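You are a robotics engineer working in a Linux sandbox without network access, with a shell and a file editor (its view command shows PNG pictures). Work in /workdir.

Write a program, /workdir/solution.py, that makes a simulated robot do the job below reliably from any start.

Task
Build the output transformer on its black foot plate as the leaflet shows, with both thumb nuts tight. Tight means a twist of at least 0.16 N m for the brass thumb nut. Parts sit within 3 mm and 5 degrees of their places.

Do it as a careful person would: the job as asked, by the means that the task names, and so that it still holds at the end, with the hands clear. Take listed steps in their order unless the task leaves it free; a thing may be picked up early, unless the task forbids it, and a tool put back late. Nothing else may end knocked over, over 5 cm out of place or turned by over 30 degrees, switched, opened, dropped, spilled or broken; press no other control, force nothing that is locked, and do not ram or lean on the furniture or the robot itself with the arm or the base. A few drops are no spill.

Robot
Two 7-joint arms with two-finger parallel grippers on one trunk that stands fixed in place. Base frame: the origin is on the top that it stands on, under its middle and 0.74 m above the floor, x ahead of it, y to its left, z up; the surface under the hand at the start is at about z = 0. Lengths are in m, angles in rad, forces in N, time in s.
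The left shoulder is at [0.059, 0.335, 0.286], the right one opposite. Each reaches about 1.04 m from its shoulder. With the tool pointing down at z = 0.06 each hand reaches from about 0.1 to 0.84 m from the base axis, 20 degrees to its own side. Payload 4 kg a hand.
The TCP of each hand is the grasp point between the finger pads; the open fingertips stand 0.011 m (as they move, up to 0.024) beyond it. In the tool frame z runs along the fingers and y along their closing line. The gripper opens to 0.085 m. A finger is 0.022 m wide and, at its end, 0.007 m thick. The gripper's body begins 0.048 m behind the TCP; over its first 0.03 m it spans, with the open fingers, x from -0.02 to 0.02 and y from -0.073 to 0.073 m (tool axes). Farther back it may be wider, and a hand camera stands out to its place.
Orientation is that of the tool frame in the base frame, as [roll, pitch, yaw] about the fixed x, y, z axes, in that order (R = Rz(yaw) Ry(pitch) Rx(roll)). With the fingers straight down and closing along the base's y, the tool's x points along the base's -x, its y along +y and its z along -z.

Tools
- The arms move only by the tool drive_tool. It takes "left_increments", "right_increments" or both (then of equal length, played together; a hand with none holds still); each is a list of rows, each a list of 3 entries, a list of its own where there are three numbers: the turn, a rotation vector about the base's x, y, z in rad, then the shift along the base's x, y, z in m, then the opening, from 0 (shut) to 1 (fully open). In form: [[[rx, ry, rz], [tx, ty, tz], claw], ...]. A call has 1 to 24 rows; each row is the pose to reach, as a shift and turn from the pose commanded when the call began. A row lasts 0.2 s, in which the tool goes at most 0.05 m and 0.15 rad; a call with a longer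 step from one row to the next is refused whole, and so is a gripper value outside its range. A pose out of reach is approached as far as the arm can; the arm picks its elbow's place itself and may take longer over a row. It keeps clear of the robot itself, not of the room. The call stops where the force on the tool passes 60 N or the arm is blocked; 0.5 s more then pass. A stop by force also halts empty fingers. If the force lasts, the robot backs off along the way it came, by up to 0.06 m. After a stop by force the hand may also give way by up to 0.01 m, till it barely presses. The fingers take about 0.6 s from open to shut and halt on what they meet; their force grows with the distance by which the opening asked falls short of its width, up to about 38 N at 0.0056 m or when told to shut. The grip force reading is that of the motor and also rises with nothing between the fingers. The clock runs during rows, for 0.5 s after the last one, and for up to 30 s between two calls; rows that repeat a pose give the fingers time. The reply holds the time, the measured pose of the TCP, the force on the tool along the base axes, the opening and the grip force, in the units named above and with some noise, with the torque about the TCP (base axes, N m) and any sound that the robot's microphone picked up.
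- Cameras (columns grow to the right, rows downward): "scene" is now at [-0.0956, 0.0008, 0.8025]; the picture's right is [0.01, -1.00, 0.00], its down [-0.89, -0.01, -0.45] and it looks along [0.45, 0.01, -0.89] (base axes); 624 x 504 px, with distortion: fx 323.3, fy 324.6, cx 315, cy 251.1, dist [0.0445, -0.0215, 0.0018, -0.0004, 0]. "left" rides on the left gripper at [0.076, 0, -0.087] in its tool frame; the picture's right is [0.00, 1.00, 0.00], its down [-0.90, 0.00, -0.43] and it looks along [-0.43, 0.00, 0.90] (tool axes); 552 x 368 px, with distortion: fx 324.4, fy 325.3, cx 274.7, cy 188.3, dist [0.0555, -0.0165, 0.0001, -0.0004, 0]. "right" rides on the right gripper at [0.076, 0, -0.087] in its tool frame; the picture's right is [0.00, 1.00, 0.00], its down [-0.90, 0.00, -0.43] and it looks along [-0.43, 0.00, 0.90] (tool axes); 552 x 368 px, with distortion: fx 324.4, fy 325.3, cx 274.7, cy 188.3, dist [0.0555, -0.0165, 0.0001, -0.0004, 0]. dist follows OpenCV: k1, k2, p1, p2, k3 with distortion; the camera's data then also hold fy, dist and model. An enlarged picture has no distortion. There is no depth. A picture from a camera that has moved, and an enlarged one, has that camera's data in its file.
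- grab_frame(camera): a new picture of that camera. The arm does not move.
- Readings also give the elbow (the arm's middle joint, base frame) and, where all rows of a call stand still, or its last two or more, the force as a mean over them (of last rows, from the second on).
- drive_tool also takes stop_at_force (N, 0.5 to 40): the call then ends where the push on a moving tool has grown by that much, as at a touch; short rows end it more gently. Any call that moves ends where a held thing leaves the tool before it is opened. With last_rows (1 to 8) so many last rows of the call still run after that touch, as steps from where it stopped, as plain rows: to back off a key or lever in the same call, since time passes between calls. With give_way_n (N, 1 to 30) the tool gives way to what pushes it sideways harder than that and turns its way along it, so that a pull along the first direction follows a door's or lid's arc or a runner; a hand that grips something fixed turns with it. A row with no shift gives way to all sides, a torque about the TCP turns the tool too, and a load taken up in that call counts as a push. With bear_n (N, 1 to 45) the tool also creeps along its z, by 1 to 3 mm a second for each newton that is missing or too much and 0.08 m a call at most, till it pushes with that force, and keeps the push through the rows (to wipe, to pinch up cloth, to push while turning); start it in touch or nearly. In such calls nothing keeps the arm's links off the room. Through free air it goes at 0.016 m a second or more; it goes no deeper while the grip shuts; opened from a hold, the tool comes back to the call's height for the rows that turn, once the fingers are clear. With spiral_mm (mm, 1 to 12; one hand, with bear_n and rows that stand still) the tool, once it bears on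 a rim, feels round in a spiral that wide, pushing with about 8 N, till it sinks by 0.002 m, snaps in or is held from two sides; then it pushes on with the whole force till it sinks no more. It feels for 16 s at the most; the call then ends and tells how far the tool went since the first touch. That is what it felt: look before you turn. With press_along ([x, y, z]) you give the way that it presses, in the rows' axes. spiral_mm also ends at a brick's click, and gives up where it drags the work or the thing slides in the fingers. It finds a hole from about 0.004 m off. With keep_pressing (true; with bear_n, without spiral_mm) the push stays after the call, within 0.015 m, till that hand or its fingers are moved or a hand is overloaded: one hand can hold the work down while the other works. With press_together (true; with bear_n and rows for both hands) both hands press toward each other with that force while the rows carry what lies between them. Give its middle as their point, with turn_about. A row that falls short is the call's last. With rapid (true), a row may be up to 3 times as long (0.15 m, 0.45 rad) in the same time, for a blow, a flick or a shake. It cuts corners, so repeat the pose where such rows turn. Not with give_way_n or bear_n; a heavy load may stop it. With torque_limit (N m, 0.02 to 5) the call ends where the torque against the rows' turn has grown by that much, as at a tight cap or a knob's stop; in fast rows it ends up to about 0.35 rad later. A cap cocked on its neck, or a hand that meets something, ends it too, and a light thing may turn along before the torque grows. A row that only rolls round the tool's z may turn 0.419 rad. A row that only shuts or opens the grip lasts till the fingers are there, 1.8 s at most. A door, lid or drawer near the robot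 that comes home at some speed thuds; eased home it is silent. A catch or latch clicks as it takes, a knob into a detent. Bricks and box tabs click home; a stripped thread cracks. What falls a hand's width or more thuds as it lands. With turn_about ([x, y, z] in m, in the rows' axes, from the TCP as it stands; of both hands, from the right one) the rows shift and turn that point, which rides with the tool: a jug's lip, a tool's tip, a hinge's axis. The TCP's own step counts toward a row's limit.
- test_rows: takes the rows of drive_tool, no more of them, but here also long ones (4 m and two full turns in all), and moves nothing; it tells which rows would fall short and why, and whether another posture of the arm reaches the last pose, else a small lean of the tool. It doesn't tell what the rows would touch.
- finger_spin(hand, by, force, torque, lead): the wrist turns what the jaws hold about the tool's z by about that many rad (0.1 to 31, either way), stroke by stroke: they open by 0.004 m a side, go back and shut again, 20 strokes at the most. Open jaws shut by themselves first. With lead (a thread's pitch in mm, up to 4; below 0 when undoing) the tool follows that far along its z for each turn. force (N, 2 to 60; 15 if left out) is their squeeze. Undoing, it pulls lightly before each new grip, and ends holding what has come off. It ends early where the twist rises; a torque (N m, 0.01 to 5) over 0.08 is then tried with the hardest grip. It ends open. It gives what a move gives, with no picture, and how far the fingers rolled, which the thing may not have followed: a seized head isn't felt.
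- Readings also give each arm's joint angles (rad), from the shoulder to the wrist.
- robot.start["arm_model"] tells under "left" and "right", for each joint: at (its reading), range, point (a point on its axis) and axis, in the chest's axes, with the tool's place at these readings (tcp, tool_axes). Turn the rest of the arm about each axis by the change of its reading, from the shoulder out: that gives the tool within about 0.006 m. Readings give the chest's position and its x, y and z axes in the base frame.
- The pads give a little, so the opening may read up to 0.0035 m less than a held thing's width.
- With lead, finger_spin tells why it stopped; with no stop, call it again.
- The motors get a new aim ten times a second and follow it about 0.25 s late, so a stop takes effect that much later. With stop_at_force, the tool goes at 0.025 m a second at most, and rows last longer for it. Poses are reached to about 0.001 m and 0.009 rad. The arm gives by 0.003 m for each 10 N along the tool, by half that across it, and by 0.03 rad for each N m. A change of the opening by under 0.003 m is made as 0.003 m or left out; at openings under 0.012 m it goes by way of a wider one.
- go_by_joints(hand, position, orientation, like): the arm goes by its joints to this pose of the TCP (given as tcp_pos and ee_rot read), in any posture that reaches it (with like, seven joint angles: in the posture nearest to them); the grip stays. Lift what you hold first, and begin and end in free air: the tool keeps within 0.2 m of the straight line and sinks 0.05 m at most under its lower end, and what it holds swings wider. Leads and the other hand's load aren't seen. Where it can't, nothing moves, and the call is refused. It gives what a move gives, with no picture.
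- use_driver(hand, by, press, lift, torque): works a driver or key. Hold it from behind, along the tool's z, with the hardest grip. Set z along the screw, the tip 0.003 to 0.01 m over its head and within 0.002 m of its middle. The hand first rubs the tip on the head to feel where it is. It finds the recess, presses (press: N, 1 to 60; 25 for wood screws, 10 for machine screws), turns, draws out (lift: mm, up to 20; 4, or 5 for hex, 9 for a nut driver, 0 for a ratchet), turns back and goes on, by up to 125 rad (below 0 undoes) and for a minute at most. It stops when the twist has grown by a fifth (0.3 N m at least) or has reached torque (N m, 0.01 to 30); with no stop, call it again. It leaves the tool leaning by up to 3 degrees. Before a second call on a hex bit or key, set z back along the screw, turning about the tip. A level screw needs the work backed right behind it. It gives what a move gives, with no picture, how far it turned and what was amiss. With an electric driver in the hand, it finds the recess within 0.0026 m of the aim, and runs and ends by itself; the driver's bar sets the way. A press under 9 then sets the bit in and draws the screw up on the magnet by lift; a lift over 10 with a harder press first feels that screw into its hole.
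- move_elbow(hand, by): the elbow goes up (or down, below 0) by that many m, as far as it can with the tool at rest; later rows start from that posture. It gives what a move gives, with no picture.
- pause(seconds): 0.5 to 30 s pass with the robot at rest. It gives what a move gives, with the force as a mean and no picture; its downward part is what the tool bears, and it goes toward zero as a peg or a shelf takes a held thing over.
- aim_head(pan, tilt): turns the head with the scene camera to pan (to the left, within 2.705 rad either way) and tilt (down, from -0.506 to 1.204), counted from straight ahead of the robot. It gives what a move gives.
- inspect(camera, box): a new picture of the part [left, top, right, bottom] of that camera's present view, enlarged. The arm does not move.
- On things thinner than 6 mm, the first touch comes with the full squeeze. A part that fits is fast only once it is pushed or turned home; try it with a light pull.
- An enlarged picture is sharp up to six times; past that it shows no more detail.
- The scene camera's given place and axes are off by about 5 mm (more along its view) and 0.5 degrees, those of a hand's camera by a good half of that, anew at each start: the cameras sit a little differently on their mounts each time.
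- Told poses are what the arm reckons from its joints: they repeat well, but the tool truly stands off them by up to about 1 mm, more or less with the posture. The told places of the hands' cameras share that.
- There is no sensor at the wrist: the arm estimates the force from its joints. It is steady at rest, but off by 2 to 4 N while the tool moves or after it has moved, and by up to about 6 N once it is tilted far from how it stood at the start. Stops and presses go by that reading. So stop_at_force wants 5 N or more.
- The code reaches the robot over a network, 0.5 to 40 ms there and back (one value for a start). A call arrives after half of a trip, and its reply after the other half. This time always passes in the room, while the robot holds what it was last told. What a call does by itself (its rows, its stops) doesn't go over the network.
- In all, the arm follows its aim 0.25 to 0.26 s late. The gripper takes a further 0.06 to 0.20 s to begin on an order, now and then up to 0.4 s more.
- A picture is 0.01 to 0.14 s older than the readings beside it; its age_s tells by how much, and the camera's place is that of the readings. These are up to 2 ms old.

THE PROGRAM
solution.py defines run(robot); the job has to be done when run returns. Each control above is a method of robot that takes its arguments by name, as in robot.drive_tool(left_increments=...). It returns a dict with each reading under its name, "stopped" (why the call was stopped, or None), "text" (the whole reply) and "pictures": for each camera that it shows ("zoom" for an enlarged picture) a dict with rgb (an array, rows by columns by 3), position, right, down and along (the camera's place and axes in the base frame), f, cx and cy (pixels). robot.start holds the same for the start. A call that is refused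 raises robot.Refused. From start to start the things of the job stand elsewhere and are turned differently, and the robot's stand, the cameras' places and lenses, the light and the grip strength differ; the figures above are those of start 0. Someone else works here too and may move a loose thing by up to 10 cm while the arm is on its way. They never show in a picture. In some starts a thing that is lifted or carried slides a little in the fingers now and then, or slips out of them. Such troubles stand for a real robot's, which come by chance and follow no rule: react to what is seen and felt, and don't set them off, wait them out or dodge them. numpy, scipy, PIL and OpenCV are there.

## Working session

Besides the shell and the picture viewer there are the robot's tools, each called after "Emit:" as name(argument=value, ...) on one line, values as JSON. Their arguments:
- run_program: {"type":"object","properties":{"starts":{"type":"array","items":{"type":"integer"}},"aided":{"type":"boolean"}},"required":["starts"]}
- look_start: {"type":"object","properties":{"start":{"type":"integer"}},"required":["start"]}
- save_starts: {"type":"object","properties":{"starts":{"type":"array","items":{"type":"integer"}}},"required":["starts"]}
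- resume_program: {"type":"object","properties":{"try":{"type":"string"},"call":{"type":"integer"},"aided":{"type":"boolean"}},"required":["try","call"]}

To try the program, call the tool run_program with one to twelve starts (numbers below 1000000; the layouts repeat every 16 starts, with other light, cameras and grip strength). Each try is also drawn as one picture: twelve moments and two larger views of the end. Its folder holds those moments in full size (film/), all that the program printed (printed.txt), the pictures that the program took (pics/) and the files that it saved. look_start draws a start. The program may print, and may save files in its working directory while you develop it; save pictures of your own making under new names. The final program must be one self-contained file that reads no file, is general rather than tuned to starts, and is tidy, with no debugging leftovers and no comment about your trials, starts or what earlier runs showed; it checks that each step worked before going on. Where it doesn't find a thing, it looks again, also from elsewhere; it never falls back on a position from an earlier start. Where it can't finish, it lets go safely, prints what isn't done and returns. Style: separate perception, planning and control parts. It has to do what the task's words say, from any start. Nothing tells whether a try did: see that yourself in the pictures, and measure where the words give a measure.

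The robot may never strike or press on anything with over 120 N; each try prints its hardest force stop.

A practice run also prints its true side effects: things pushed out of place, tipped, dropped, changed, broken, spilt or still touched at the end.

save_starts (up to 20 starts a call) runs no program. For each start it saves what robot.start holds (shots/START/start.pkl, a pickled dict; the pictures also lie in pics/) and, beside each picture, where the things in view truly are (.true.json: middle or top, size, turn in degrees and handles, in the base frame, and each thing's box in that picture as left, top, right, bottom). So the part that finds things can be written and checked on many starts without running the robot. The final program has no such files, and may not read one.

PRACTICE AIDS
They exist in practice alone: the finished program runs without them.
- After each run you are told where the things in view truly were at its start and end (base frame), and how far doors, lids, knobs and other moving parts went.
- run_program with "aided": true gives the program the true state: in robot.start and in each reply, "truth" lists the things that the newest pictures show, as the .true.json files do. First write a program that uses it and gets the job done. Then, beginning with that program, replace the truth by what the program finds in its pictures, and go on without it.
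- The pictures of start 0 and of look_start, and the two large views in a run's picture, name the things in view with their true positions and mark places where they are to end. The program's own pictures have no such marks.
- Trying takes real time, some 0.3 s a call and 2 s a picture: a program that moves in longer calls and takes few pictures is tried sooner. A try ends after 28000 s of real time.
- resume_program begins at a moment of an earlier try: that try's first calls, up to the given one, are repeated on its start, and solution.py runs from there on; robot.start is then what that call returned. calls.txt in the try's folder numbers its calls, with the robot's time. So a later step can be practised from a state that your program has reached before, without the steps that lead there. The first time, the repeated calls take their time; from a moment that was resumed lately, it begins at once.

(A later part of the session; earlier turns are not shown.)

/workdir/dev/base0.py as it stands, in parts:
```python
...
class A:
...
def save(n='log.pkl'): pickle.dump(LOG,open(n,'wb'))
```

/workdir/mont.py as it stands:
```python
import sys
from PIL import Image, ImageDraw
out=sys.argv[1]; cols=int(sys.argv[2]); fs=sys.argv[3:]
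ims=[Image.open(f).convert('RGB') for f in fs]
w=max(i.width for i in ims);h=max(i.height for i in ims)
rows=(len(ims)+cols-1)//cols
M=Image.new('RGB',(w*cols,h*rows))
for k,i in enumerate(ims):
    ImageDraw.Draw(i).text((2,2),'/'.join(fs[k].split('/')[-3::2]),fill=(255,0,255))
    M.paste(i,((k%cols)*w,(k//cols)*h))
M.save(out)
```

```bash
cd /workdir; ls runs/004_start0 runs/004_start0/pics/*.png | tr '\n' ' ' | sed 's#runs/004_start0/pics/##g'; echo; head -20 runs/004_start0/printed.txt | cut -c1-220; cd runs/004_start0/pics; python3 ../../../mont.py /tmp/a.png 3 $(ls *zoom.png | head -9);  python3 ../../../mont.py /tmp/b.png 3 $(ls *zoom.png | tail -n +10) $(ls *left.png | tail -3)
```

```text
000_left.png 000_right.png 000_scene.png 007_right.png 008_zoom.png 013_right.png 014_zoom.png 019_right.png 020_zoom.png 025_right.png 026_zoom.png 030_right.png 031_zoom.png 036_right.png 037_zoom.png 042_right.png 043_zoom.png 047_right.png 048_zoom.png 053_right.png 054_zoom.png 059_right.png 060_zoom.png 064_right.png 065_zoom.png 073_left.png 074_zoom.png 078_left.png 079_zoom.png 084_left.png 085_zoom.png 091_left.png 093_left.png 096_left.png  runs/004_start0: calls.txt film film.png log.pkl pics printed.txt solution.py 
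/workdir/runs/004_start0 True 2
mm 0.05388236045837402
left t 3.3 to [0.35 0.35 0.3 ] err mm [ 0.2 -0.1  0.1] rot [0. 0. 0.] F [-2.2, -0.2, 0.4] w 0.0853 0.1 q [-1.518, 0.138, -1.559, 1.878, 0.143, 1.262, 3.058] 
right t 5.1 to [ 0.35 -0.1   0.28] err mm [-0.9 -0.4 -0.2] rot [-2. -0. -1.] F [1.0, 0.1, -0.9] w 0.0853 0.0 q [-0.251, 0.492, -1.36, 1.724, 0.497, 1.335, 1.937] 
right t 5.8 to [ 0.35 -0.1   0.28] err mm [-0.6 -0.6 -0.3] rot [0. 0. 0.] F [0.9, 0.1, -0.9] w 0.0853 0.1 q [-0.255, 0.492, -1.361, 1.724, 0.497, 1.335, 1.939] 
right t 7.2 to [ 0.2398 -0.055   0.1832] err mm [-0.9  0.2  0. ] rot [-2. -3.  2.] F [-0.6, 0.3, -1.0] w 0.0853 0.1 q [0.103, 0.489, -1.22, 2.039, 0.555, 1.0, 1.539] 
right t 7.9 to [ 0.2398 -0.055   0.1832] err mm [-0.4 -0.1  0.3] rot [ 2. -2.  2.] F [0.3, 0.4, -1.2] w 0.0853 0.1 q [0.094, 0.489, -1.223, 2.039, 0.553, 0.998, 1.545] 
right t 8.7 to [ 0.2398 -0.055   0.1832] err mm [-0.4  0.   0.3] rot [ 2. -2.  2.] F [0.2, 0.4, -1.1] w 0.0853 0.0 q [0.096, 0.489, -1.223, 2.039, 0.553, 0.998, 1.545] 
right t 11.6 to [ 0.25   -0.0652  0.1832] err mm [-0.4 -0.   0.2] rot [2. 2. 1.] F [1.6, 0.7, -0.1] w 0.0853 0.0 q [-0.014, 0.827, -1.618, 2.044, 0.871, 1.29, 2.766] 
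right t 12.3 to [ 0.25   -0.0652  0.1832] err mm [-0.4 -0.   0.2] rot [ 0.  0. -2.] F [1.5, 0.4, -0.1] w 0.0853 0.1 q [-0.012, 0.826, -1.616, 2.044, 0.871, 1.288, 2.763] 
right t 13.1 to [ 0.25   -0.0652  0.1832] err mm [-0.3 -0.   0.2] rot [ 0.  0. -2.] F [1.4, 0.6, 0.1] w 0.0853 0.1 q [-0.012, 0.826, -1.616, 2.044, 0.871, 1.288, 2.763] 
right t 18.2 to [ 0.25   -0.0448  0.1832] err mm [-0.4 -0.2 -0.4] rot [-2. -2. -3.] F [1.4, 1.0, -0.4] w 0.0853 0.0 q [0.384, 0.337, -0.759, 2.005, 0.297, 0.909, 0.269] 
right t 18.9 to [ 0.25   -0.0448  0.1832] err mm [-0.5 -0.4 -0.3] rot [-2. -4.  1.] F [1.9, 0.8, -0.3] w 0.0853 0.1 q [0.382, 0.337, -0.761, 2.005, 0.298, 0.909, 0.272] 
right t 19.7 to [ 0.25   -0.0448  0.1832] err mm [-0.5 -0.4 -0.4] rot [-2. -2.  1.] F [1.8, 1.0, -0.2] w 0.0853 0.1 q [0.382, 0.337, -0.761, 2.005, 0.297, 0.909, 0.272] 
right t 22.6 to [ 0.1751 -0.055   0.1659] err mm [-0.1  0.4 -0. ] rot [-0.  2.  3.] F [-0.6, 0.7, -1.0] w 0.0853 0.0 q [0.764, 0.363, -1.019, 2.258, 0.873, 0.993, 0.77] 
right t 23.4 to [ 0.1751 -0.055   0.1659] err mm [-0.1  0.4 -0. ] rot [-1.  4. -0.] F [-0.6, 0.2, -0.9] w 0.0853 0.0 q [0.763, 0.363, -1.019, 2.257, 0.871, 0.993, 0.77] 
right t 24.1 to [ 0.1751 -0.055   0.1738] err mm [-0.2 -0.1 -0.4] rot [-1.  4. -2.] F [0.2, -1.0, -0.9] w 0.0853 0.1 q [0.74, 0.342, -1.037, 2.244, 0.841, 1.004, 0.806] 
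right t 26.0 to [ 0.3061 -0.055   0.1738] err mm [0.6 0.3 0.1] rot [ 4.  6. -1.] F [1.2, 1.9, -0.6] w 0.0853 0.2 q [-0.052, 0.932, -1.295, 1.677, 0.522, 1.356, 1.805] 
right t 26.7 to [ 0.3061 -0.055   0.1738] err mm [ 0.1  0.3 -0.1] rot [ 1.  2. -1.] F [1.1, 1.1, 0.0] w 0.0853 0.0 q [-0.049, 0.929, -1.293, 1.681, 0.525, 1.354, 1.801] 
right t 27.5 to [ 0.3061 -0.055   0.1738] err mm [ 0.1  0.3 -0.1] rot [ 1.  2. -1.] F [1.3, 1.1, -0.3] w 0.0853 0.1 q [-0.049, 0.929, -1.293, 1.681, 0.525, 1.354, 1.801] 
```

View /tmp/a.png

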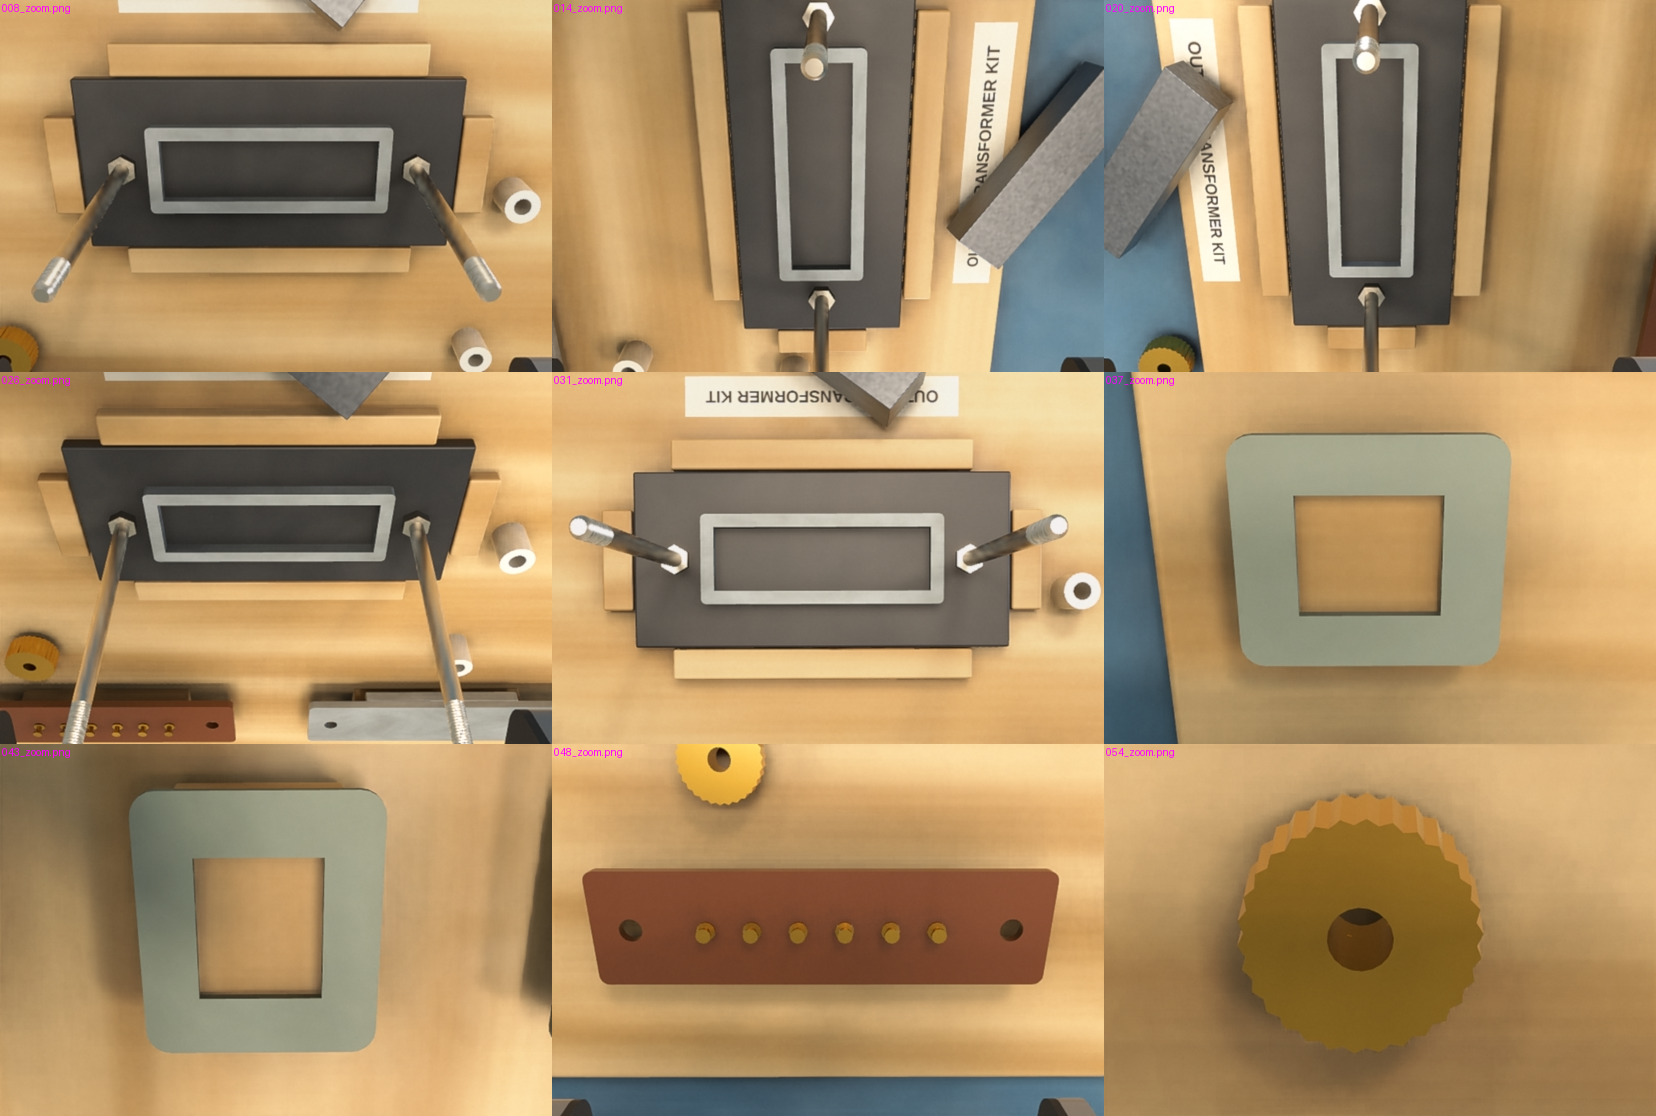

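View /tmp/b.png

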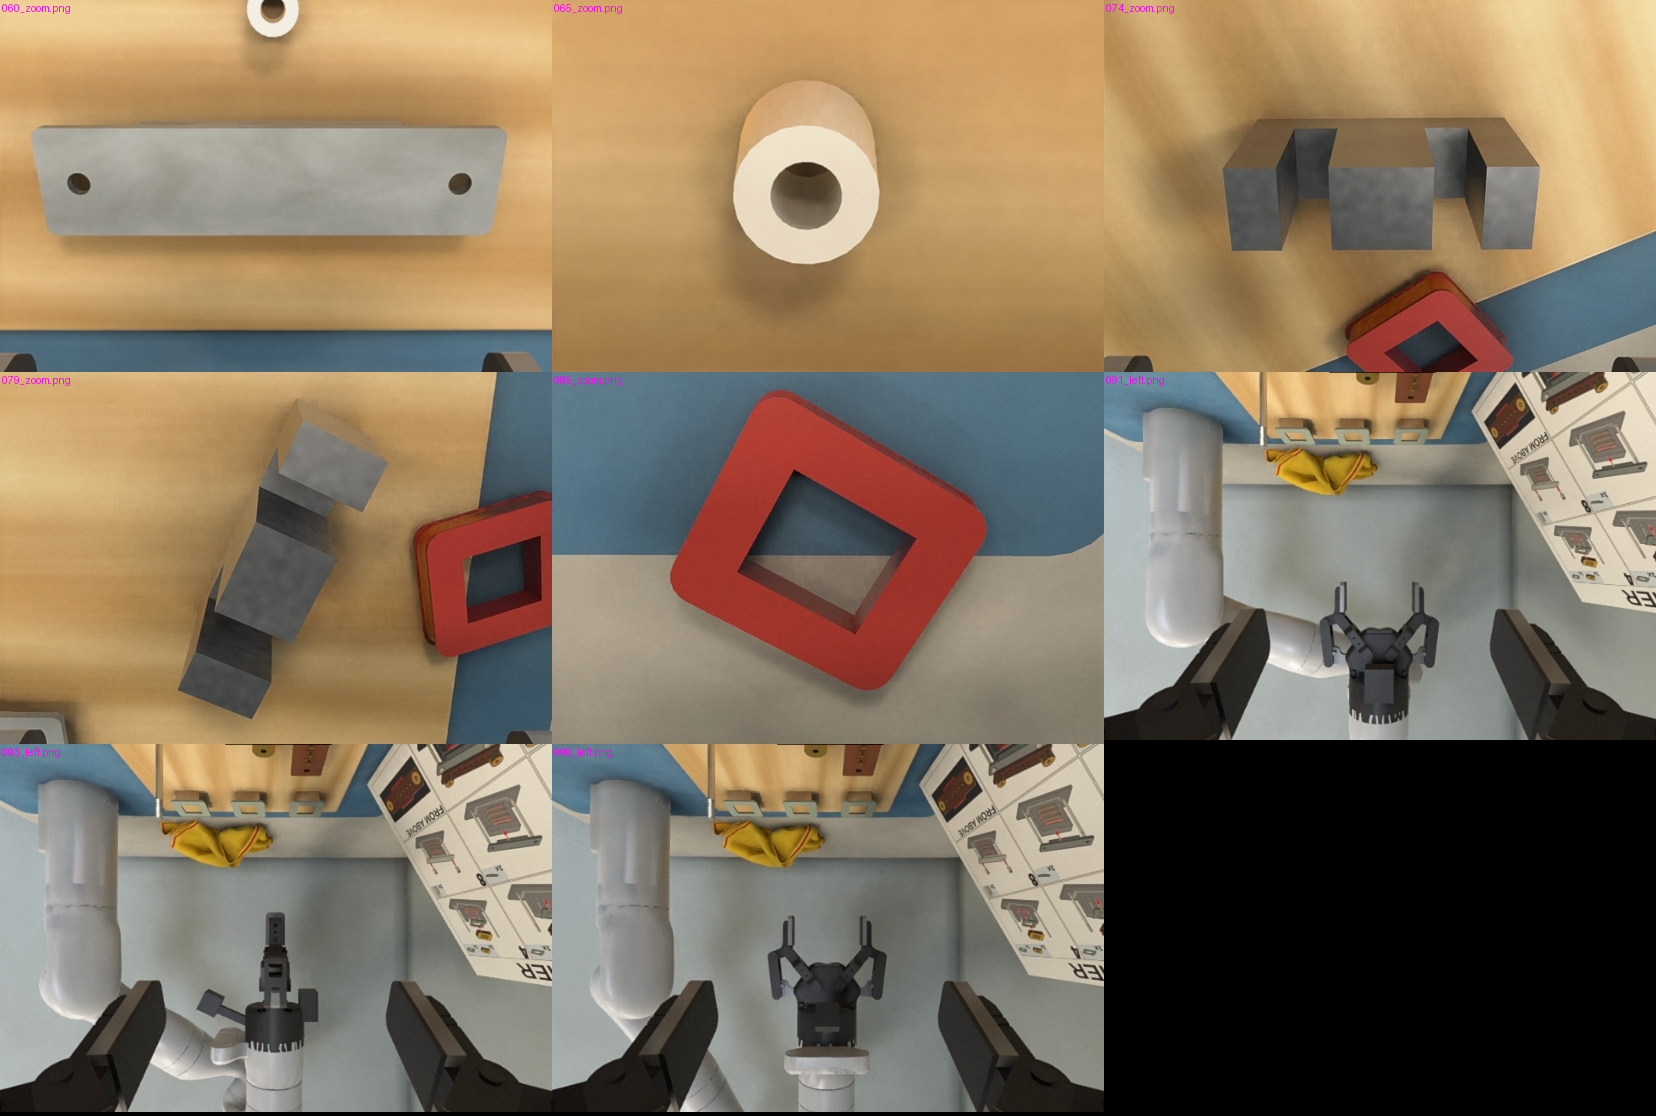

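```bash
mkdir -p /workdir/src; cd /workdir; cat > dev/chk.py <<'E'
import pickle,numpy as np
from scipy.spatial.transform import Rotation as Rot
np.set_printoptions(precision=4,suppress=True,linewidth=170)
for s in range(5):
    d=pickle.load(open(f'shots/{s}/start.pkl','rb'))
    for h in('left','right'):
        p=d['pictures'][h]; R=Rot.from_euler('xyz',d[h+'_ee_rot']).as_matrix()
        print(s,h,R.T@(p['position']-d[h+'_tcp_pos']),R.T@p['along'],R.T@p['right'],p['f'],p['fy'],p['cx'],p['cy'],p['dist'])
    print(d['pictures']['scene']['position'],d['head pan, tilt'])
L=pickle.load(open('runs/004_start0/log.pkl','rb'))
for i,l in enumerate(L): print(i,l['tag'],l['cam'],l['pic']['f'],l['pic']['cx'],l['pic']['cy'],l['pic']['rgb'].shape,end=' | ')
print(); print(L[1]['r']['truth'])
E
python3 dev/chk.py
```

```text
0 left [ 0.0761 -0.0006 -0.0865] [-0.4311 -0.0004  0.9023] [-0.0003  1.      0.0004] 324.4 325.3 274.7 188.3 [ 0.0555 -0.0165  0.0001 -0.0004  0.    ]
0 right [ 0.076   0.0005 -0.087 ] [-0.4299 -0.0008  0.9029] [-0.0006  1.      0.0006] 324.4 325.3 274.7 188.3 [ 0.0555 -0.0165  0.0001 -0.0004  0.    ]
[-0.0956  0.0008  0.8025] [0.012, 1.105]
1 left [ 0.0768  0.0006 -0.086 ] [-0.4298  0.0011  0.903 ] [ 0.0013  1.     -0.0006] 324.4 325.3 274.7 188.3 [ 0.0555 -0.0165  0.0001 -0.0004  0.    ]
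1 right [ 0.0765 -0.0007 -0.0869] [-0.4297  0.0001  0.903 ] [0.0007 1.     0.0002] 324.4 325.3 274.7 188.3 [ 0.0555 -0.0165  0.0001 -0.0004  0.    ]
[-0.0964  0.005   0.802 ] [0.079, 1.112]
2 left [ 0.0758 -0.0008 -0.0861] [-0.4285 -0.0006  0.9036] [0.0006 1.     0.0009] 324.4 325.3 274.7 188.3 [ 0.0555 -0.0165  0.0001 -0.0004  0.    ]
2 right [ 0.0757  0.0005 -0.0873] [-0.4286 -0.0001  0.9035] [0.0012 1.     0.0006] 324.4 325.3 274.7 188.3 [ 0.0555 -0.0165  0.0001 -0.0004  0.    ]
[-0.1054  0.0169  0.7966] [0.302, 1.201]
3 left [ 0.0766 -0.0003 -0.0863] [-0.4296 -0.003   0.9031] [-0.0032  1.      0.0019] 324.4 325.3 274.7 188.3 [ 0.0555 -0.0165  0.0001 -0.0004  0.    ]
3 right [ 0.0757  0.     -0.0872] [-0.43   -0.0018  0.9029] [-0.0017  1.      0.0012] 324.4 325.3 274.7 188.3 [ 0.0555 -0.0165  0.0001 -0.0004  0.    ]
[-0.0955  0.0202  0.8054] [0.304, 1.059]
4 left [ 0.0763  0.0007 -0.0865] [-0.4299 -0.0009  0.903 ] [-0.0005  1.      0.0008] 324.4 325.3 274.7 188.3 [ 0.0555 -0.0165  0.0001 -0.0004  0.    ]
4 right [ 0.0765 -0.0005 -0.0869] [-0.4306  0.0001  0.9025] [-0.0006  1.     -0.0004] 324.4 325.3 274.7 188.3 [ 0.0555 -0.0165  0.0001 -0.0004  0.    ]
[-0.1052  0.0166  0.7966] [0.295, 1.201]
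0 foot right 324.4 274.7 188.3 (368, 552, 3) | 1 foot right 655.2 277.1 248.3 (372, 552, 3) | 2 foot right 324.4 274.7 188.3 (368, 552, 3) | 3 foot right 655.2 277.1 248.3 (372, 552, 3) | 4 foot right 324.4 274.7 188.3 (368, 552, 3) | 5 foot right 655.2 277.1 248.3 (372, 552, 3) | 6 foot right 324.4 274.7 188.3 (368, 552, 3) | 7 foot right 654.9 277.2 228.4 (372, 552, 3) | 8 foot right 324.4 274.7 188.3 (368, 552, 3) | 9 foot right 655.3 279.1 268.1 (372, 552, 3) | 10 washer right 324.4 274.7 188.3 (368, 552, 3) | 11 washer right 815.6 276.2 280.0 (372, 552, 3) | 12 washer right 324.4 274.7 188.3 (368, 552, 3) | 13 washer right 815.6 276.2 285.0 (372, 552, 3) | 14 board right 324.4 274.7 188.3 (368, 552, 3) | 15 board right 590.2 277.8 256.2 (372, 552, 3) | 16 nut right 324.4 274.7 188.3 (368, 552, 3) | 17 nut right 1629.5 279.3 377.3 (372, 552, 3) | 18 clamp right 324.4 274.7 188.3 (368, 552, 3) | 19 clamp right 590.2 274.4 254.5 (372, 552, 3) | 20 spacer right 324.4 274.7 188.3 (368, 552, 3) | 21 spacer right 1630.7 274.3 377.5 (372, 552, 3) | 22 core left 324.4 274.7 188.3 (368, 552, 3) | 23 core left 655.2 275.2 260.2 (372, 552, 3) | 24 core left 324.4 274.7 188.3 (368, 552, 3) | 25 core left 655.3 273.2 262.3 (372, 552, 3) | 26 coil left 324.4 274.7 188.3 (368, 552, 3) | 27 coil left 815.6 273.8 277.5 (372, 552, 3) | 28 hand left 324.4 274.7 188.3 (368, 552, 3) | 29 hand left 324.4 274.7 188.3 (368, 552, 3) | 30 hand left 324.4 274.7 188.3 (368, 552, 3) | 
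[{'name': 'three-legged core', 'centre': [0.301, 0.184, 0.037], 'size': [0.084, 0.024, 0.056], 'yaw': 155.0, 'tilt': 0, 'foot_top_z': [0.009, 0.065]}, {'name': 'insulating washer', 'centre': [0.225, -0.317, 0.024], 'size': [0.054, 0.048, 0.002], 'yaw': -90.0, 'tilt': 0, 'foot_top_z': [0.023, 0.025]}, {'name': 'red coil', 'centre': [0.531, 0.235, 0.006], 'size': [0.054, 0.048, 0.011], 'yaw': -120.0, 'tilt': 0, 'foot_top_z': [0.0, 0.011]}, {'name': 'insulating washer', 'centre': [0.31, -0.317, 0.024], 'size': [0.054, 0.048, 0.002], 'yaw': -90.0, 'tilt': 0, 'foot_top_z': [0.023, 0.025]}, {'name': 'yellow coil', 'centre': [0.054, 0.202, 0.006], 'size': [0.054, 0.048, 0.011], 'yaw': 60.0, 'tilt': 0, 'foot_top_z': [0.0, 0.011]}, {'name': 'insulating washer', 'centre': [0.395, -0.317, 0.024], 'size': [0.054, 0.048, 0.002], 'yaw': -90.0, 'tilt': 0, 'foot_top_z': [0.023, 0.025]}, {'name': 'red coil', 'centre': [0.317, 0.263, 0.013], 'size': [0.054, 0.048, 0.011], 'yaw': 103.0, 'tilt': 14, 'foot_top_z': [0.0, 0.026]}, {'name': 'core bar', 'centre': [0.162, -0.055, 0.014], 'size': [0.084, 0.024, 0.014], 'yaw': 52.0, 'tilt': 12, 'foot_top_z': [0.0, 0.029]}, {'name': 'steel clamp', 'centre': [0.385, 0.035, 0.022], 'size': [0.14, 0.034, 0.01], 'yaw': -90.0, 'tilt': 0, 'foot_top_z': [0.017, 0.027]}, {'name': 'ceramic spacer', 'centre': [0.336, 0.036, 0.017], 'size': [0.014, 0.014, 0.016], 'yaw': -176.0, 'tilt': 0, 'foot_top_z': [0.009, 0.025]}, {'name': 'ceramic spacer', 'centre': [0.263, 0.045, 0.017], 'size': [0.014, 0.014, 0.016], 'yaw': 64.0, 'tilt': 0, 'foot_top_z': [0.009, 0.025]}, {'name': 'brown terminal board', 'centre': [0.385, -0.145, 0.028], 'size': [0.14, 0.036, 0.01], 'yaw': -90.0, 'tilt': 0, 'foot_top_z': [0.023, 0.033]}, {'name': 'brass thumb nut', 'centre': [0.154, -0.154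, 0.007], 'size': [0.024, 0.024, 0.014], 'yaw': 141.0, 'tilt': 0, 'foot_top_z': [0.0, 0.014]}, {'name': 'brass thumb nut', 'centre': [0.337, -0.173, 0.016], 'size': [0.024, 0.024, 0.014], 'yaw': -123.0, 'tilt': 0, 'foot_top_z': [0.009, 0.023]}, {'name': 'black foot plate', 'centre': [0.25, -0.055, 0.063], 'size': [0.15, 0.07, 0.109], 'yaw': -90.0, 'tilt': 0, 'foot_top_z': [0.009, 0.118]}, {'name': 'transformer kit board', 'centre': [0.31, -0.055, 0.012], 'size': [0.62, 0.28, 0.023], 'yaw': -90.0, 'tilt': 0, 'foot_top_z': [0.0, 0.023]}]
```

```bash
cd /workdir; cat > src/10_geometry.py <<'E'
import itertools
import math

import cv2
import numpy as np
from scipy.spatial.transform import Rotation

MM = 0.001
EX, EY, EZ = np.eye(3)


# ======================================================================================
# Geometry: poses are 4 x 4 matrices, lengths are in metres
# ======================================================================================

def unit(v):
    v = np.asarray(v, float)
    return v / np.maximum(np.linalg.norm(v, axis=-1, keepdims=True), 1e-12)


def norm(v):
    return float(np.linalg.norm(v))


def rot(vector):
    return Rotation.from_rotvec(vector).as_matrix()


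def rotvec(matrix):
    return Rotation.from_matrix(matrix[:3, :3]).as_rotvec()


def pose(position=(0, 0, 0), rotation=np.eye(3)):
    T = np.eye(4)
    T[:3, :3], T[:3, 3] = rotation, position
    return T


def turn(vector):
    return pose(rotation=rot(vector))


def inverse(T):
    return pose(-T[:3, :3].T @ T[:3, 3], T[:3, :3].T)


def apply(T, points):
    return np.asarray(points) @ T[:3, :3].T + T[:3, 3]


def shifted(T, shift):
    return pose(T[:3, 3] + shift, T[:3, :3])


def nudged(T, step):
    """T shifted by step[:3] and turned about its own origin by step[3:], in base axes."""
    return pose(T[:3, 3] + step[:3], rot(step[3:]) @ T[:3, :3])


def difference(A, B):
    """The step with which nudged(B, step) is A."""
    return np.r_[A[:3, 3] - B[:3, 3], rotvec(A[:3, :3] @ B[:3, :3].T)]


def swing(a, b):
    """The smallest rotation that takes the direction a to the direction b."""
    axis = np.cross(unit(a), unit(b))
    return rot(unit(axis) * math.atan2(norm(axis), unit(a) @ unit(b)))


def angle_between(a, b):
    return math.acos(np.clip(unit(a) @ unit(b), -1, 1))


def heading(T):
    return math.atan2(T[1, 0], T[0, 0])


def grid(*axes):
    return np.stack(np.meshgrid(*axes, indexing="ij"), -1).reshape(-1, len(axes))


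class Slab:
    """A box with rounded upright corners, given in mm; a cylinder is its roundest case."""

    def __init__(self, length, width, bottom, top, radius=0.0, x=0.0, y=0.0, outlined=True):
        self.centre = np.array([x, y, (bottom + top) / 2]) * MM
        self.half = np.array([length, width, top - bottom]) * MM / 2
        self.radius = radius * MM
        self.outlined = outlined
        self.round = radius * 2 >= max(length, width)

    def distance(self, points):
        """Signed distance of the points from the surface."""
        q = np.abs(points - self.centre) - self.half
        a, b = q[..., 0] + self.radius, q[..., 1] + self.radius
        side = np.hypot(np.maximum(a, 0), np.maximum(b, 0)) + np.minimum(np.maximum(a, b), 0) - self.radius
        end = q[..., 2]
        return np.hypot(np.maximum(side, 0), np.maximum(end, 0)) + np.minimum(np.maximum(side, end), 0)

    def rim(self, step):
        """Points round the outline at mid height, and the outward normals there."""
        inner = self.half[:2] - self.radius
        points, normals = [], []
        for k in range(4):
            out = np.round([math.cos(k * math.pi / 2), math.sin(k * math.pi / 2)])
            along = np.array([-out[1], out[0]])
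            reach = abs(along @ inner)
            count = int(round(2 * reach / step))
            for s in (np.arange(count) + 0.5) / max(count, 1):
                points.append(out * self.half[:2] + along * reach * (2 * s - 1))
                normals.append(out)
            count = max(6 if self.round else 1, int(round(self.radius * math.pi / 2 / step))) if self.radius else 0
            for s in (np.arange(count) + 0.5) / max(count, 1):
                normal = out * math.cos(s * math.pi / 2) + along * math.sin(s * math.pi / 2)
                points.append((out + along) * inner + normal * self.radius)
                normals.append(normal)
        flat = np.zeros((len(points), 1))
        return np.hstack([points, flat]) + self.centre, np.hstack([normals, flat])

    def heights(self, step):
        count = max(1, int(round(2 * self.half[2] / step)))
        return ((np.arange(count) + 0.5) / count * 2 - 1) * self.half[2]

    def creases(self, step):
        """Points on the edges, each with the normals of the two faces that meet there."""
        points, normals = self.rim(step)
        found = [(points + s * self.half[2] * EZ, normals, np.tile(s * EZ, (len(points), 1))) for s in (-1, 1)]
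        if not self.radius:
            z = self.heights(step)[:, None]
            for sx, sy in itertools.product((-1, 1), repeat=2):
                corner = self.centre + self.half * [sx, sy, 0]
                found.append((corner + z * EZ, np.tile(sx * EX, (len(z), 1)), np.tile(sy * EY, (len(z), 1))))
        return [np.vstack(column) for column in zip(*found)]

    def limbs(self, eye, step):
        """Points on the two lines along which a cylinder turns away from the eye."""
        dx, dy = eye[:2] - self.centre[:2]
        if math.hypot(dx, dy) < 2 * self.radius:
            return np.zeros((0, 3))
        spread = math.acos(self.radius / math.hypot(dx, dy))
        z = self.heights(step)[:, None]
        angles = math.atan2(dy, dx) + np.array([-spread, spread])
        return np.vstack([self.centre + self.radius * np.array([math.cos(a), math.sin(a), 0]) + z * EZ
                          for a in angles])


def cylinder(diameter, bottom, top, x=0.0, y=0.0, outlined=True):
    return Slab(diameter, diameter, bottom, top, diameter / 2, x, y, outlined)


class Shape:
    """Slabs joined together, less some holes, with the edges that a camera can see."""

    def __init__(self, solids, holes=(), step=2.0):
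        self.solids, self.holes, self.step = list(solids), list(holes), step * MM
        self.low = np.min([s.centre - s.half for s in self.solids], axis=0)
        self.high = np.max([s.centre + s.half for s in self.solids], axis=0)
        self.corners = grid(*zip(self.low, self.high))
        self.reach = float(np.linalg.norm(self.corners, axis=1).max())
        drawn = [s.creases(self.step) for s in self.solids + self.holes if s.outlined]
        points, first, second = [np.vstack(column) for column in zip(*drawn)] if drawn else np.zeros((3, 0, 3))
        filled = sum(self.distance(points + 0.1 * MM * (a * first + b * second)) < 0
                     for a, b in itertools.product((-1, 1), repeat=2))
        real = filled % 2 == 1
        self.points, self.tangents = points[real], np.cross(first, second)[real]

    def distance(self, points):
        d = self.solids[0].distance(points)
        for solid in self.solids[1:]:
            d = np.minimum(d, solid.distance(points))
        for hole in self.holes:
            d = np.maximum(d, -hole.distance(points))
        return d

    def hides(self, points, eye):
        """Which of the points have this shape between them and the eye (all in its own frame)."""
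        rays = eye - points
        rays = np.where(np.abs(rays) < 1e-9, 1e-9, rays)
        length = np.linalg.norm(rays, axis=1)
        hidden = np.zeros(len(points), bool)
        for solid in self.solids:
            a = (solid.centre - solid.half - points) / rays
            b = (solid.centre + solid.half - points) / rays
            enter = np.maximum(np.minimum(a, b).max(axis=1), 0.3 * MM / length)
            leave = np.minimum(np.maximum(a, b).min(axis=1), 1)
            cut = np.flatnonzero((leave > enter) & ~hidden)
            if len(cut):
                t = enter[cut, None] + (leave - enter)[cut, None] * np.linspace(0.03, 0.97, 9)
                samples = points[cut, None] + t[..., None] * rays[cut, None]
                d = solid.distance(samples)
                for hole in self.holes:
                    d = np.maximum(d, -hole.distance(samples))
                hidden[cut] = (d < -0.02 * MM).any(axis=1)
        return hidden

    def edges_seen_from(self, eye):
        points, tangents = [self.points], [self.tangents]
        for solid in self.solids:
            if solid.round and solid.outlined:
                limbs = solid.limbs(eye, self.step)
                limbs = limbs[self.distance(limbs) > -0.05 * MM]
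                points.append(limbs)
                tangents.append(np.tile(EZ, (len(limbs), 1)))
        points, tangents = np.vstack(points), np.vstack(tangents)
        seen = ~self.hides(points, eye)
        return points[seen], tangents[seen]
E
cat > dev/meas.py <<'E'
import pickle,sys
exec(open('/workdir/src/10_geometry.py').read())
from scipy.optimize import least_squares
np.set_printoptions(precision=3,suppress=True,linewidth=170)
L=pickle.load(open('runs/004_start0/log.pkl','rb'))
def camT(p): return pose(p['position'],Rotation.from_matrix(np.c_[p['right'],p['down'],p['along']]).as_matrix())
def toolT(l): return pose(l['r'][l['cam']+'_tcp_pos'],Rotation.from_euler('xyz',l['r'][l['cam']+'_ee_rot']).as_matrix())
for i in (0,1,2,4,6,8,10,12,14,22,24,26,28):
    M=inverse(toolT(L[i]))@camT(L[i]['pic']); print(i,L[i]['cam'],M[:3,3]*1e3,rotvec(M)*1e3)
E
python3 dev/meas.py
```

```text
Traceback (most recent call last):
  File "/workdir/dev/meas.py", line 9, in <module>
    M=inverse(toolT(L[i]))@camT(L[i]['pic']); print(i,L[i]['cam'],M[:3,3]*1e3,rotvec(M)*1e3)
              ~~~~~^^^^^^
  File "/workdir/dev/meas.py", line 7, in toolT
    def toolT(l): return pose(l['r'][l['cam']+'_tcp_pos'],Rotation.from_euler('xyz',l['r'][l['cam']+'_ee_rot']).as_matrix())
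                              ~~~~~~^^^^^^^^^^^^^^^^^^^^^
KeyError: 'right_tcp_pos'
```

```bash
cd /workdir; python3 -c "
import pickle
L=pickle.load(open('runs/004_start0/log.pkl','rb'))
for i in (0,1): print({k:v for k,v in L[i]['r'].items() if k!='truth'})
"; grep -n "to \[ 0.2398" runs/004_start0/printed.txt | tail -1 | cut -c1-150
```

```text
{'stopped': None, 'text': 'taken', 'taken': ''}
{'stopped': None, 'text': '2.02 times; it has an f, cx and cy of its own', '2.02 times; it has an f, cx and cy of its own': ''}
8:right t 8.7 to [ 0.2398 -0.055   0.1832] err mm [-0.4  0.   0.3] rot [ 2. -2.  2.] F [0.2, 0.4, -1.1] w 0.0853 0.0 q [0.096, 0.489, -1.223, 2.039, 0
```

```bash
cd /workdir; cat > dev/meas.py <<'E'
import pickle,sys
exec(open('/workdir/src/10_geometry.py').read())
from scipy.optimize import least_squares
np.set_printoptions(precision=3,suppress=True,linewidth=170)
L=pickle.load(open('runs/004_start0/log.pkl','rb'))
def camT(p): return pose(p['position'],Rotation.from_matrix(np.c_[p['right'],p['down'],p['along']]).as_matrix())
def proj(p,d,X,off=(0,0)):
    T=camT(p)@pose(d[:3]*MM,rot(d[3:]*MM)); c=apply(inverse(T),X)
    return c[:,:2]/c[:,2:]*p['f']+[p['cx']+off[0],p['cy']+off[1]]
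def snap(p,uv,n,R):
    im=cv2.GaussianBlur(p['rgb'].astype(np.float32),(0,0),0.8)
    s=np.arange(-R-1,R+1.01,0.5); t=np.c_[-n[:,1],n[:,0]]
    pr=0
    for k in(-1.5,0,1.5):
        q=(uv[:,None]+k*t[:,None]+s[None,:,None]*n[:,None]).astype(np.float32)
        pr=pr+cv2.remap(im,q[...,0],q[...,1],cv2.INTER_CUBIC,borderMode=cv2.BORDER_REPLICATE)/3
    g=np.linalg.norm(pr[:,2:]-pr[:,:-2],axis=2); s=s[1:-1]
    i=np.clip(g.argmax(1),1,len(s)-2); r=np.arange(len(i))
    a,b,c=g[r,i-1],g[r,i],g[r,i+1]
    o=s[i]+0.5*np.clip(0.5*(a-c)/np.minimum(a-2*b+c,-1e-6),-1,1)
    H,W=im.shape[:2]
    ok=(b>6)&(uv[:,0]>R)&(uv[:,0]<W-R)&(uv[:,1]>R)&(uv[:,1]<H-R)
    return uv+o[:,None]*n,ok
def rect(l,w,z,fr=0.8,n=12,x=0,y=0):
    s=np.linspace(-fr,fr,n); P=[];T=[]
    for g in(-1,1):
        P+=[np.c_[x+s*l/2,y+0*s+g*w/2,0*s+z],np.c_[x+0*s+g*l/2,y+s*w/2,0*s+z]];T+=[np.tile(EX,(n,1)),np.tile(EY,(n,1))]
    return np.vstack(P)*MM,np.vstack(T)
def circ(d,z,x=0,y=0,n=24):
    a=np.arange(n)*2*np.pi/n
    return np.c_[x+d/2*np.cos(a),y+d/2*np.sin(a),0*a+z]*MM,np.c_[-np.sin(a),np.cos(a),0*a]
def cat(*a): return np.vstack([x[0] for x in a]),np.vstack([x[1] for x in a])
def fit(idx,model,par,cal,freecal=False,Rs=(12,8,5,3,2),prior={}):
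    names=list(par); x=np.r_[[par[k] for k in names],cal if freecal else []]; x0=x.copy()
    def world(x):
        q=dict(zip(names,x)); P,T=model(q); B=pose(np.array([q['x'],q['y'],0])*MM,rot(EZ*np.radians(q['yaw'])))
        return apply(B,P),T@B[:3,:3].T,(x[len(names):] if freecal else cal)
    for R in Rs:
        P,T,c=world(x); obs=[]
        for i in idx:
            p=L[i]['pic']; uv=proj(p,c,P); t=unit(proj(p,c,P+T*1e-4)-uv); n=np.c_[-t[:,1],t[:,0]]
            m,ok=snap(p,uv,n,R); obs.append((p,m,n,ok))
        def res(x):
            P,T,c=world(x)
            return np.concatenate([((proj(p,c,P)-m)*n).sum(1)[ok] for p,m,n,ok in obs]+[(x-x0)*0.01])
        r=least_squares(res,x,loss='cauchy',f_scale=R/6); x=r.x
    print({k:round(v,2) for k,v in zip(names,x.tolist())},'med',np.median(np.abs(r.fun)).round(3))
    if freecal: print('cal',x[len(names):])
    P,T,c=world(x); ims=[]
    for i in idx:
        im=L[i]['pic']['rgb'].copy()
        for u in proj(L[i]['pic'],c,P): cv2.circle(im,tuple(np.round(u*16).astype(int)),12,(255,0,255),-1,cv2.LINE_AA,4)
        ims.append(im)
    cv2.imwrite('/tmp/fit.png',np.hstack(ims)[...,::-1])
    return x[len(names):]
if __name__=='__main__':
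    foot=lambda q:cat(rect(q['fl'],q['fw'],q['fz']),rect(q['il'],q['iw'],q['fz']),rect(q['pl'],q['pw'],q['pz']))
    par=dict(x=250,y=-55,yaw=90,fl=96,fw=36,fz=20,il=86,iw=26,pl=150,pw=70,pz=15)
    for i in (1,3,5,7,9):
        fit([i],lambda q:foot({**par,**q}),dict(x=250,y=-55,yaw=90),np.zeros(6),Rs=(9,6,4,3))
    cal=fit([1,3,5,7,9],foot,par,np.zeros(6),True,Rs=(9,7,5,4,3,2,2))
    np.save('/tmp/cal.npy',cal)
    fit([11,13],lambda q:cat(rect(q['l'],q['w'],q['z'],.7),rect(q['il'],q['iw'],q['z'])),dict(x=310,y=-317,yaw=90,l=54,w=48,il=29,iw=25,z=25),cal)
    fit([15],lambda q:cat(rect(q['l'],q['w'],27,.7),circ(q['d'],27,q['a']),circ(q['d'],27,-q['a'])),dict(x=385,y=-145,yaw=90,l=140,w=36,d=7,a=56),cal,Rs=(6,4,3,2))
    fit([19],lambda q:cat(rect(q['l'],q['w'],27,.7),circ(q['d'],27,q['a']),circ(q['d'],27,-q['a'])),dict(x=385,y=35,yaw=90,l=140,w=34,d=7,a=56),cal,Rs=(6,4,3,2))
    fit([17],lambda q:cat(circ(q['D'],23),circ(q['d'],23)),dict(x=337,y=-173,yaw=90,D=24,d=6.5),cal)
    fit([21],lambda q:cat(circ(q['D'],25),circ(q['d'],25)),dict(x=336,y=36,yaw=90,D=14,d=7),cal)
E
python3 dev/meas.py
```

```text
{'x': 248.95, 'y': -58.48, 'yaw': 90.13} med 0.892
{'x': 253.74, 'y': -54.95, 'yaw': 90.04} med 0.855
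{'x': 251.3, 'y': -53.74, 'yaw': 90.1} med 0.423
{'x': 248.63, 'y': -57.87, 'yaw': 90.15} med 0.911
{'x': 248.86, 'y': -57.62, 'yaw': 90.11} med 0.742
{'x': 249.88, 'y': -54.18, 'yaw': 89.97, 'fl': 110.46, 'fw': 40.83, 'fz': 20.88, 'il': 98.39, 'iw': 28.75, 'pl': 176.1, 'pw': 83.18, 'pz': 14.59} med 0.117
cal [  3.117   4.313 -35.468  -3.606   3.819   3.195]
{'x': 310.62, 'y': -315.88, 'yaw': 89.91, 'l': 54.0, 'w': 48.0, 'il': 36.84, 'iw': 31.81, 'z': 24.88} med 0.079
{'x': 384.94, 'y': -143.99, 'yaw': 89.95, 'l': 138.9, 'w': 45.75, 'd': 7.0, 'a': 56.0} med 0.024
{'x': 384.61, 'y': 32.48, 'yaw': 89.95, 'l': 143.4, 'w': 42.2, 'd': 7.0, 'a': 56.0} med 0.034
{'x': 337.91, 'y': -171.72, 'yaw': 89.61, 'D': 24.0, 'd': 8.1} med 0.041
{'x': 336.29, 'y': 37.19, 'yaw': 89.37, 'D': 18.0, 'd': 8.79} med 0.041
```

```bash
cd /workdir; python3 - <<'E'
import re
s=open('dev/meas.py').read()
s=s[:s.index("if __name__")]
open('dev/meas.py','w').write(s)
E
cat > dev/m2.py <<'E'
exec(open('dev/meas.py').read())
foot=lambda q:cat(rect(q['fl'],q['fw'],q['fz']),rect(q['il'],q['iw'],q['fz']),rect(150,70,q['pz']))
par=dict(x=250,y=-55,yaw=90,fl=94,fw=35,fz=20,il=85,iw=25,pz=15)
cal=fit([1,3,5,7,9],foot,par,np.array([2.7,1,0,0,0,0]),True,Rs=(5,4,3,2,2))
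import shutil; shutil.copy('/tmp/fit.png','/tmp/a.png')
np.save('/tmp/cal.npy',cal)
fit([11,13],lambda q:cat(rect(q['l'],q['w'],25,.7),rect(q['il'],q['iw'],25)),dict(x=310,y=-317,yaw=90,l=54,w=48,il=29,iw=25),cal)
fit([15],lambda q:cat(rect(q['l'],q['w'],27,.7),circ(q['d'],27,q['a']),circ(q['d'],27,-q['a'])),dict(x=385,y=-145,yaw=90,l=140,w=36,d=7,a=56),cal,Rs=(6,4,3,2))
fit([19],lambda q:cat(rect(q['l'],q['w'],27,.7),circ(q['d'],27,q['a']),circ(q['d'],27,-q['a'])),dict(x=385,y=35,yaw=90,l=140,w=34,d=7,a=56),cal,Rs=(6,4,3,2))
fit([17],lambda q:cat(circ(q['D'],23),circ(q['d'],23)),dict(x=337,y=-173,yaw=90,D=24,d=6.5),cal)
fit([21],lambda q:cat(circ(q['D'],25),circ(q['d'],25)),dict(x=336,y=36,yaw=90,D=14,d=7),cal)
E
python3 dev/m2.py
```

```text
{'x': 249.93, 'y': -54.31, 'yaw': 89.81, 'fl': 93.75, 'fw': 34.66, 'fz': 19.9, 'il': 83.52, 'iw': 24.39, 'pz': 14.08} med 0.157
cal [ 2.988 -0.42  10.423 -0.746  2.016  5.495]
{'x': 310.39, 'y': -315.77, 'yaw': 89.78, 'l': 52.95, 'w': 46.69, 'il': 28.55, 'iw': 24.3} med 0.098
{'x': 385.51, 'y': -144.1, 'yaw': 89.81, 'l': 137.59, 'w': 37.09, 'd': 6.78, 'a': 57.01} med 0.059
{'x': 384.72, 'y': 36.3, 'yaw': 89.78, 'l': 137.5, 'w': 33.47, 'd': 6.74, 'a': 56.94} med 0.044
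{'x': 337.68, 'y': -171.63, 'yaw': 89.63, 'D': 23.05, 'd': 6.18} med 0.162
{'x': 336.05, 'y': 37.21, 'yaw': 90.0, 'D': 13.77, 'd': 6.72} med 0.035
```

```bash
cd /workdir; cat >> dev/meas.py <<'E'
def joint(items,cal,Rs=(5,4,3,2,2),L=L):
    xs=[np.array(list(p.values()),float) for _,_,p in items]; cuts=np.cumsum([len(a) for a in xs])
    x=np.concatenate(xs+[cal]); x0=x.copy()
    def world(x):
        out=[];parts=np.split(x,cuts)
        for (idx,model,par),v in zip(items,parts):
            q=dict(zip(par,v)); P,T=model(q); B=pose(np.array([q['x'],q['y'],q.get('dz',0)])*MM,rot(EZ*np.radians(q['yaw']))@rot(np.radians([q.get('rx',0),q.get('ry',0),0])))
            for i in idx: out.append((L[i]['pic'],apply(B,P),T@B[:3,:3].T))
        return out,parts[-1]
    for R in Rs:
        W,c=world(x);obs=[]
        for p,P,T in W:
            uv=proj(p,c,P); t=unit(proj(p,c,P+T*1e-4)-uv); n=np.c_[-t[:,1],t[:,0]]
            m,ok=snap(p,uv,n,R); obs.append((m,n,ok))
        def res(x):
            W,c=world(x)
            return np.concatenate([((proj(p,c,P)-m)*n).sum(1)[ok] for (p,P,T),(m,n,ok) in zip(W,obs)]+[(x-x0)*0.01])
        r=least_squares(res,x,loss='cauchy',f_scale=R/6); x=r.x
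    for (idx,model,par),v in zip(items,np.split(x,cuts)): print({k:round(a,2) for k,a in zip(par,v.tolist())})
    print('cal',x[cuts[-1]:],'med',np.median(np.abs(r.fun)))
    W,c=world(x); ims=[]
    for p,P,T in W:
        im=p['rgb'].copy()
        for u in proj(p,c,P): cv2.circle(im,tuple(np.round(u*16).astype(int)),14,(255,0,255),-1,cv2.LINE_AA,4)
        ims.append(cv2.resize(im,(552,372)))
    while len(ims)%3: ims.append(ims[0]*0)
    cv2.imwrite('/tmp/fit.png',np.vstack([np.hstack(ims[i:i+3]) for i in range(0,len(ims),3)])[...,::-1])
    return x[cuts[-1]:]
E
cat > dev/m2.py <<'E'
exec(open('dev/meas.py').read())
items=[([1,3,5,7,9],lambda q:cat(rect(q['fl'],q['fw'],q['fz']),rect(q['il'],q['iw'],q['fz']),rect(q['pl'],q['pw'],q['pz'])),dict(x=250,y=-54.5,yaw=90,fl=96,fw=35.5,fz=20,il=85.5,iw=25,pz=14,pl=153,pw=71.5)),
([11,13],lambda q:cat(rect(54,48,0,.7),rect(q['il'],q['iw'],0)),dict(x=310,y=-316,yaw=90,il=29,iw=25,dz=25)),
([15],lambda q:cat(rect(q['l'],q['w'],27,.7),circ(q['d'],27,q['a']),circ(q['d'],27,-q['a'])),dict(x=385,y=-144,yaw=90,l=140,w=36,d=7,a=58)),
([19],lambda q:cat(rect(q['l'],q['w'],27,.7),circ(q['d'],27,q['a']),circ(q['d'],27,-q['a'])),dict(x=385,y=36,yaw=90,l=140,w=34,d=7,a=58)),
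([17],lambda q:cat(circ(q['D'],23),circ(q['d'],23)),dict(x=337.6,y=-171.7,yaw=90,D=23.5,d=6.3)),
([21],lambda q:cat(circ(q['D'],25),circ(q['d'],25)),dict(x=336,y=37.2,yaw=90,D=14,d=6.8))]
cal=joint(items,np.array([3,-.4,5,-.7,2,5.]),Rs=(6,5,4,3,2,2))
E
python3 dev/m2.py
```

```text
{'x': 249.91, 'y': -54.29, 'yaw': 89.97, 'fl': 94.89, 'fw': 35.08, 'fz': 19.98, 'il': 84.53, 'iw': 24.69, 'pz': 14.55, 'pl': 151.33, 'pw': 71.5}
{'x': 310.38, 'y': -315.97, 'yaw': 89.95, 'il': 29.11, 'iw': 25.16, 'dz': 24.95}
{'x': 385.32, 'y': -144.23, 'yaw': 89.96, 'l': 139.93, 'w': 37.75, 'd': 6.9, 'a': 57.98}
{'x': 384.52, 'y': 36.18, 'yaw': 89.93, 'l': 139.84, 'w': 34.07, 'd': 6.85, 'a': 57.91}
{'x': 337.49, 'y': -171.78, 'yaw': 92.48, 'D': 23.35, 'd': 6.46}
{'x': 335.83, 'y': 37.0, 'yaw': 89.99, 'D': 13.99, 'd': 6.83}
cal [ 2.488 -0.652  7.278 -3.042  4.353  3.301] med 0.09602876381243373
```

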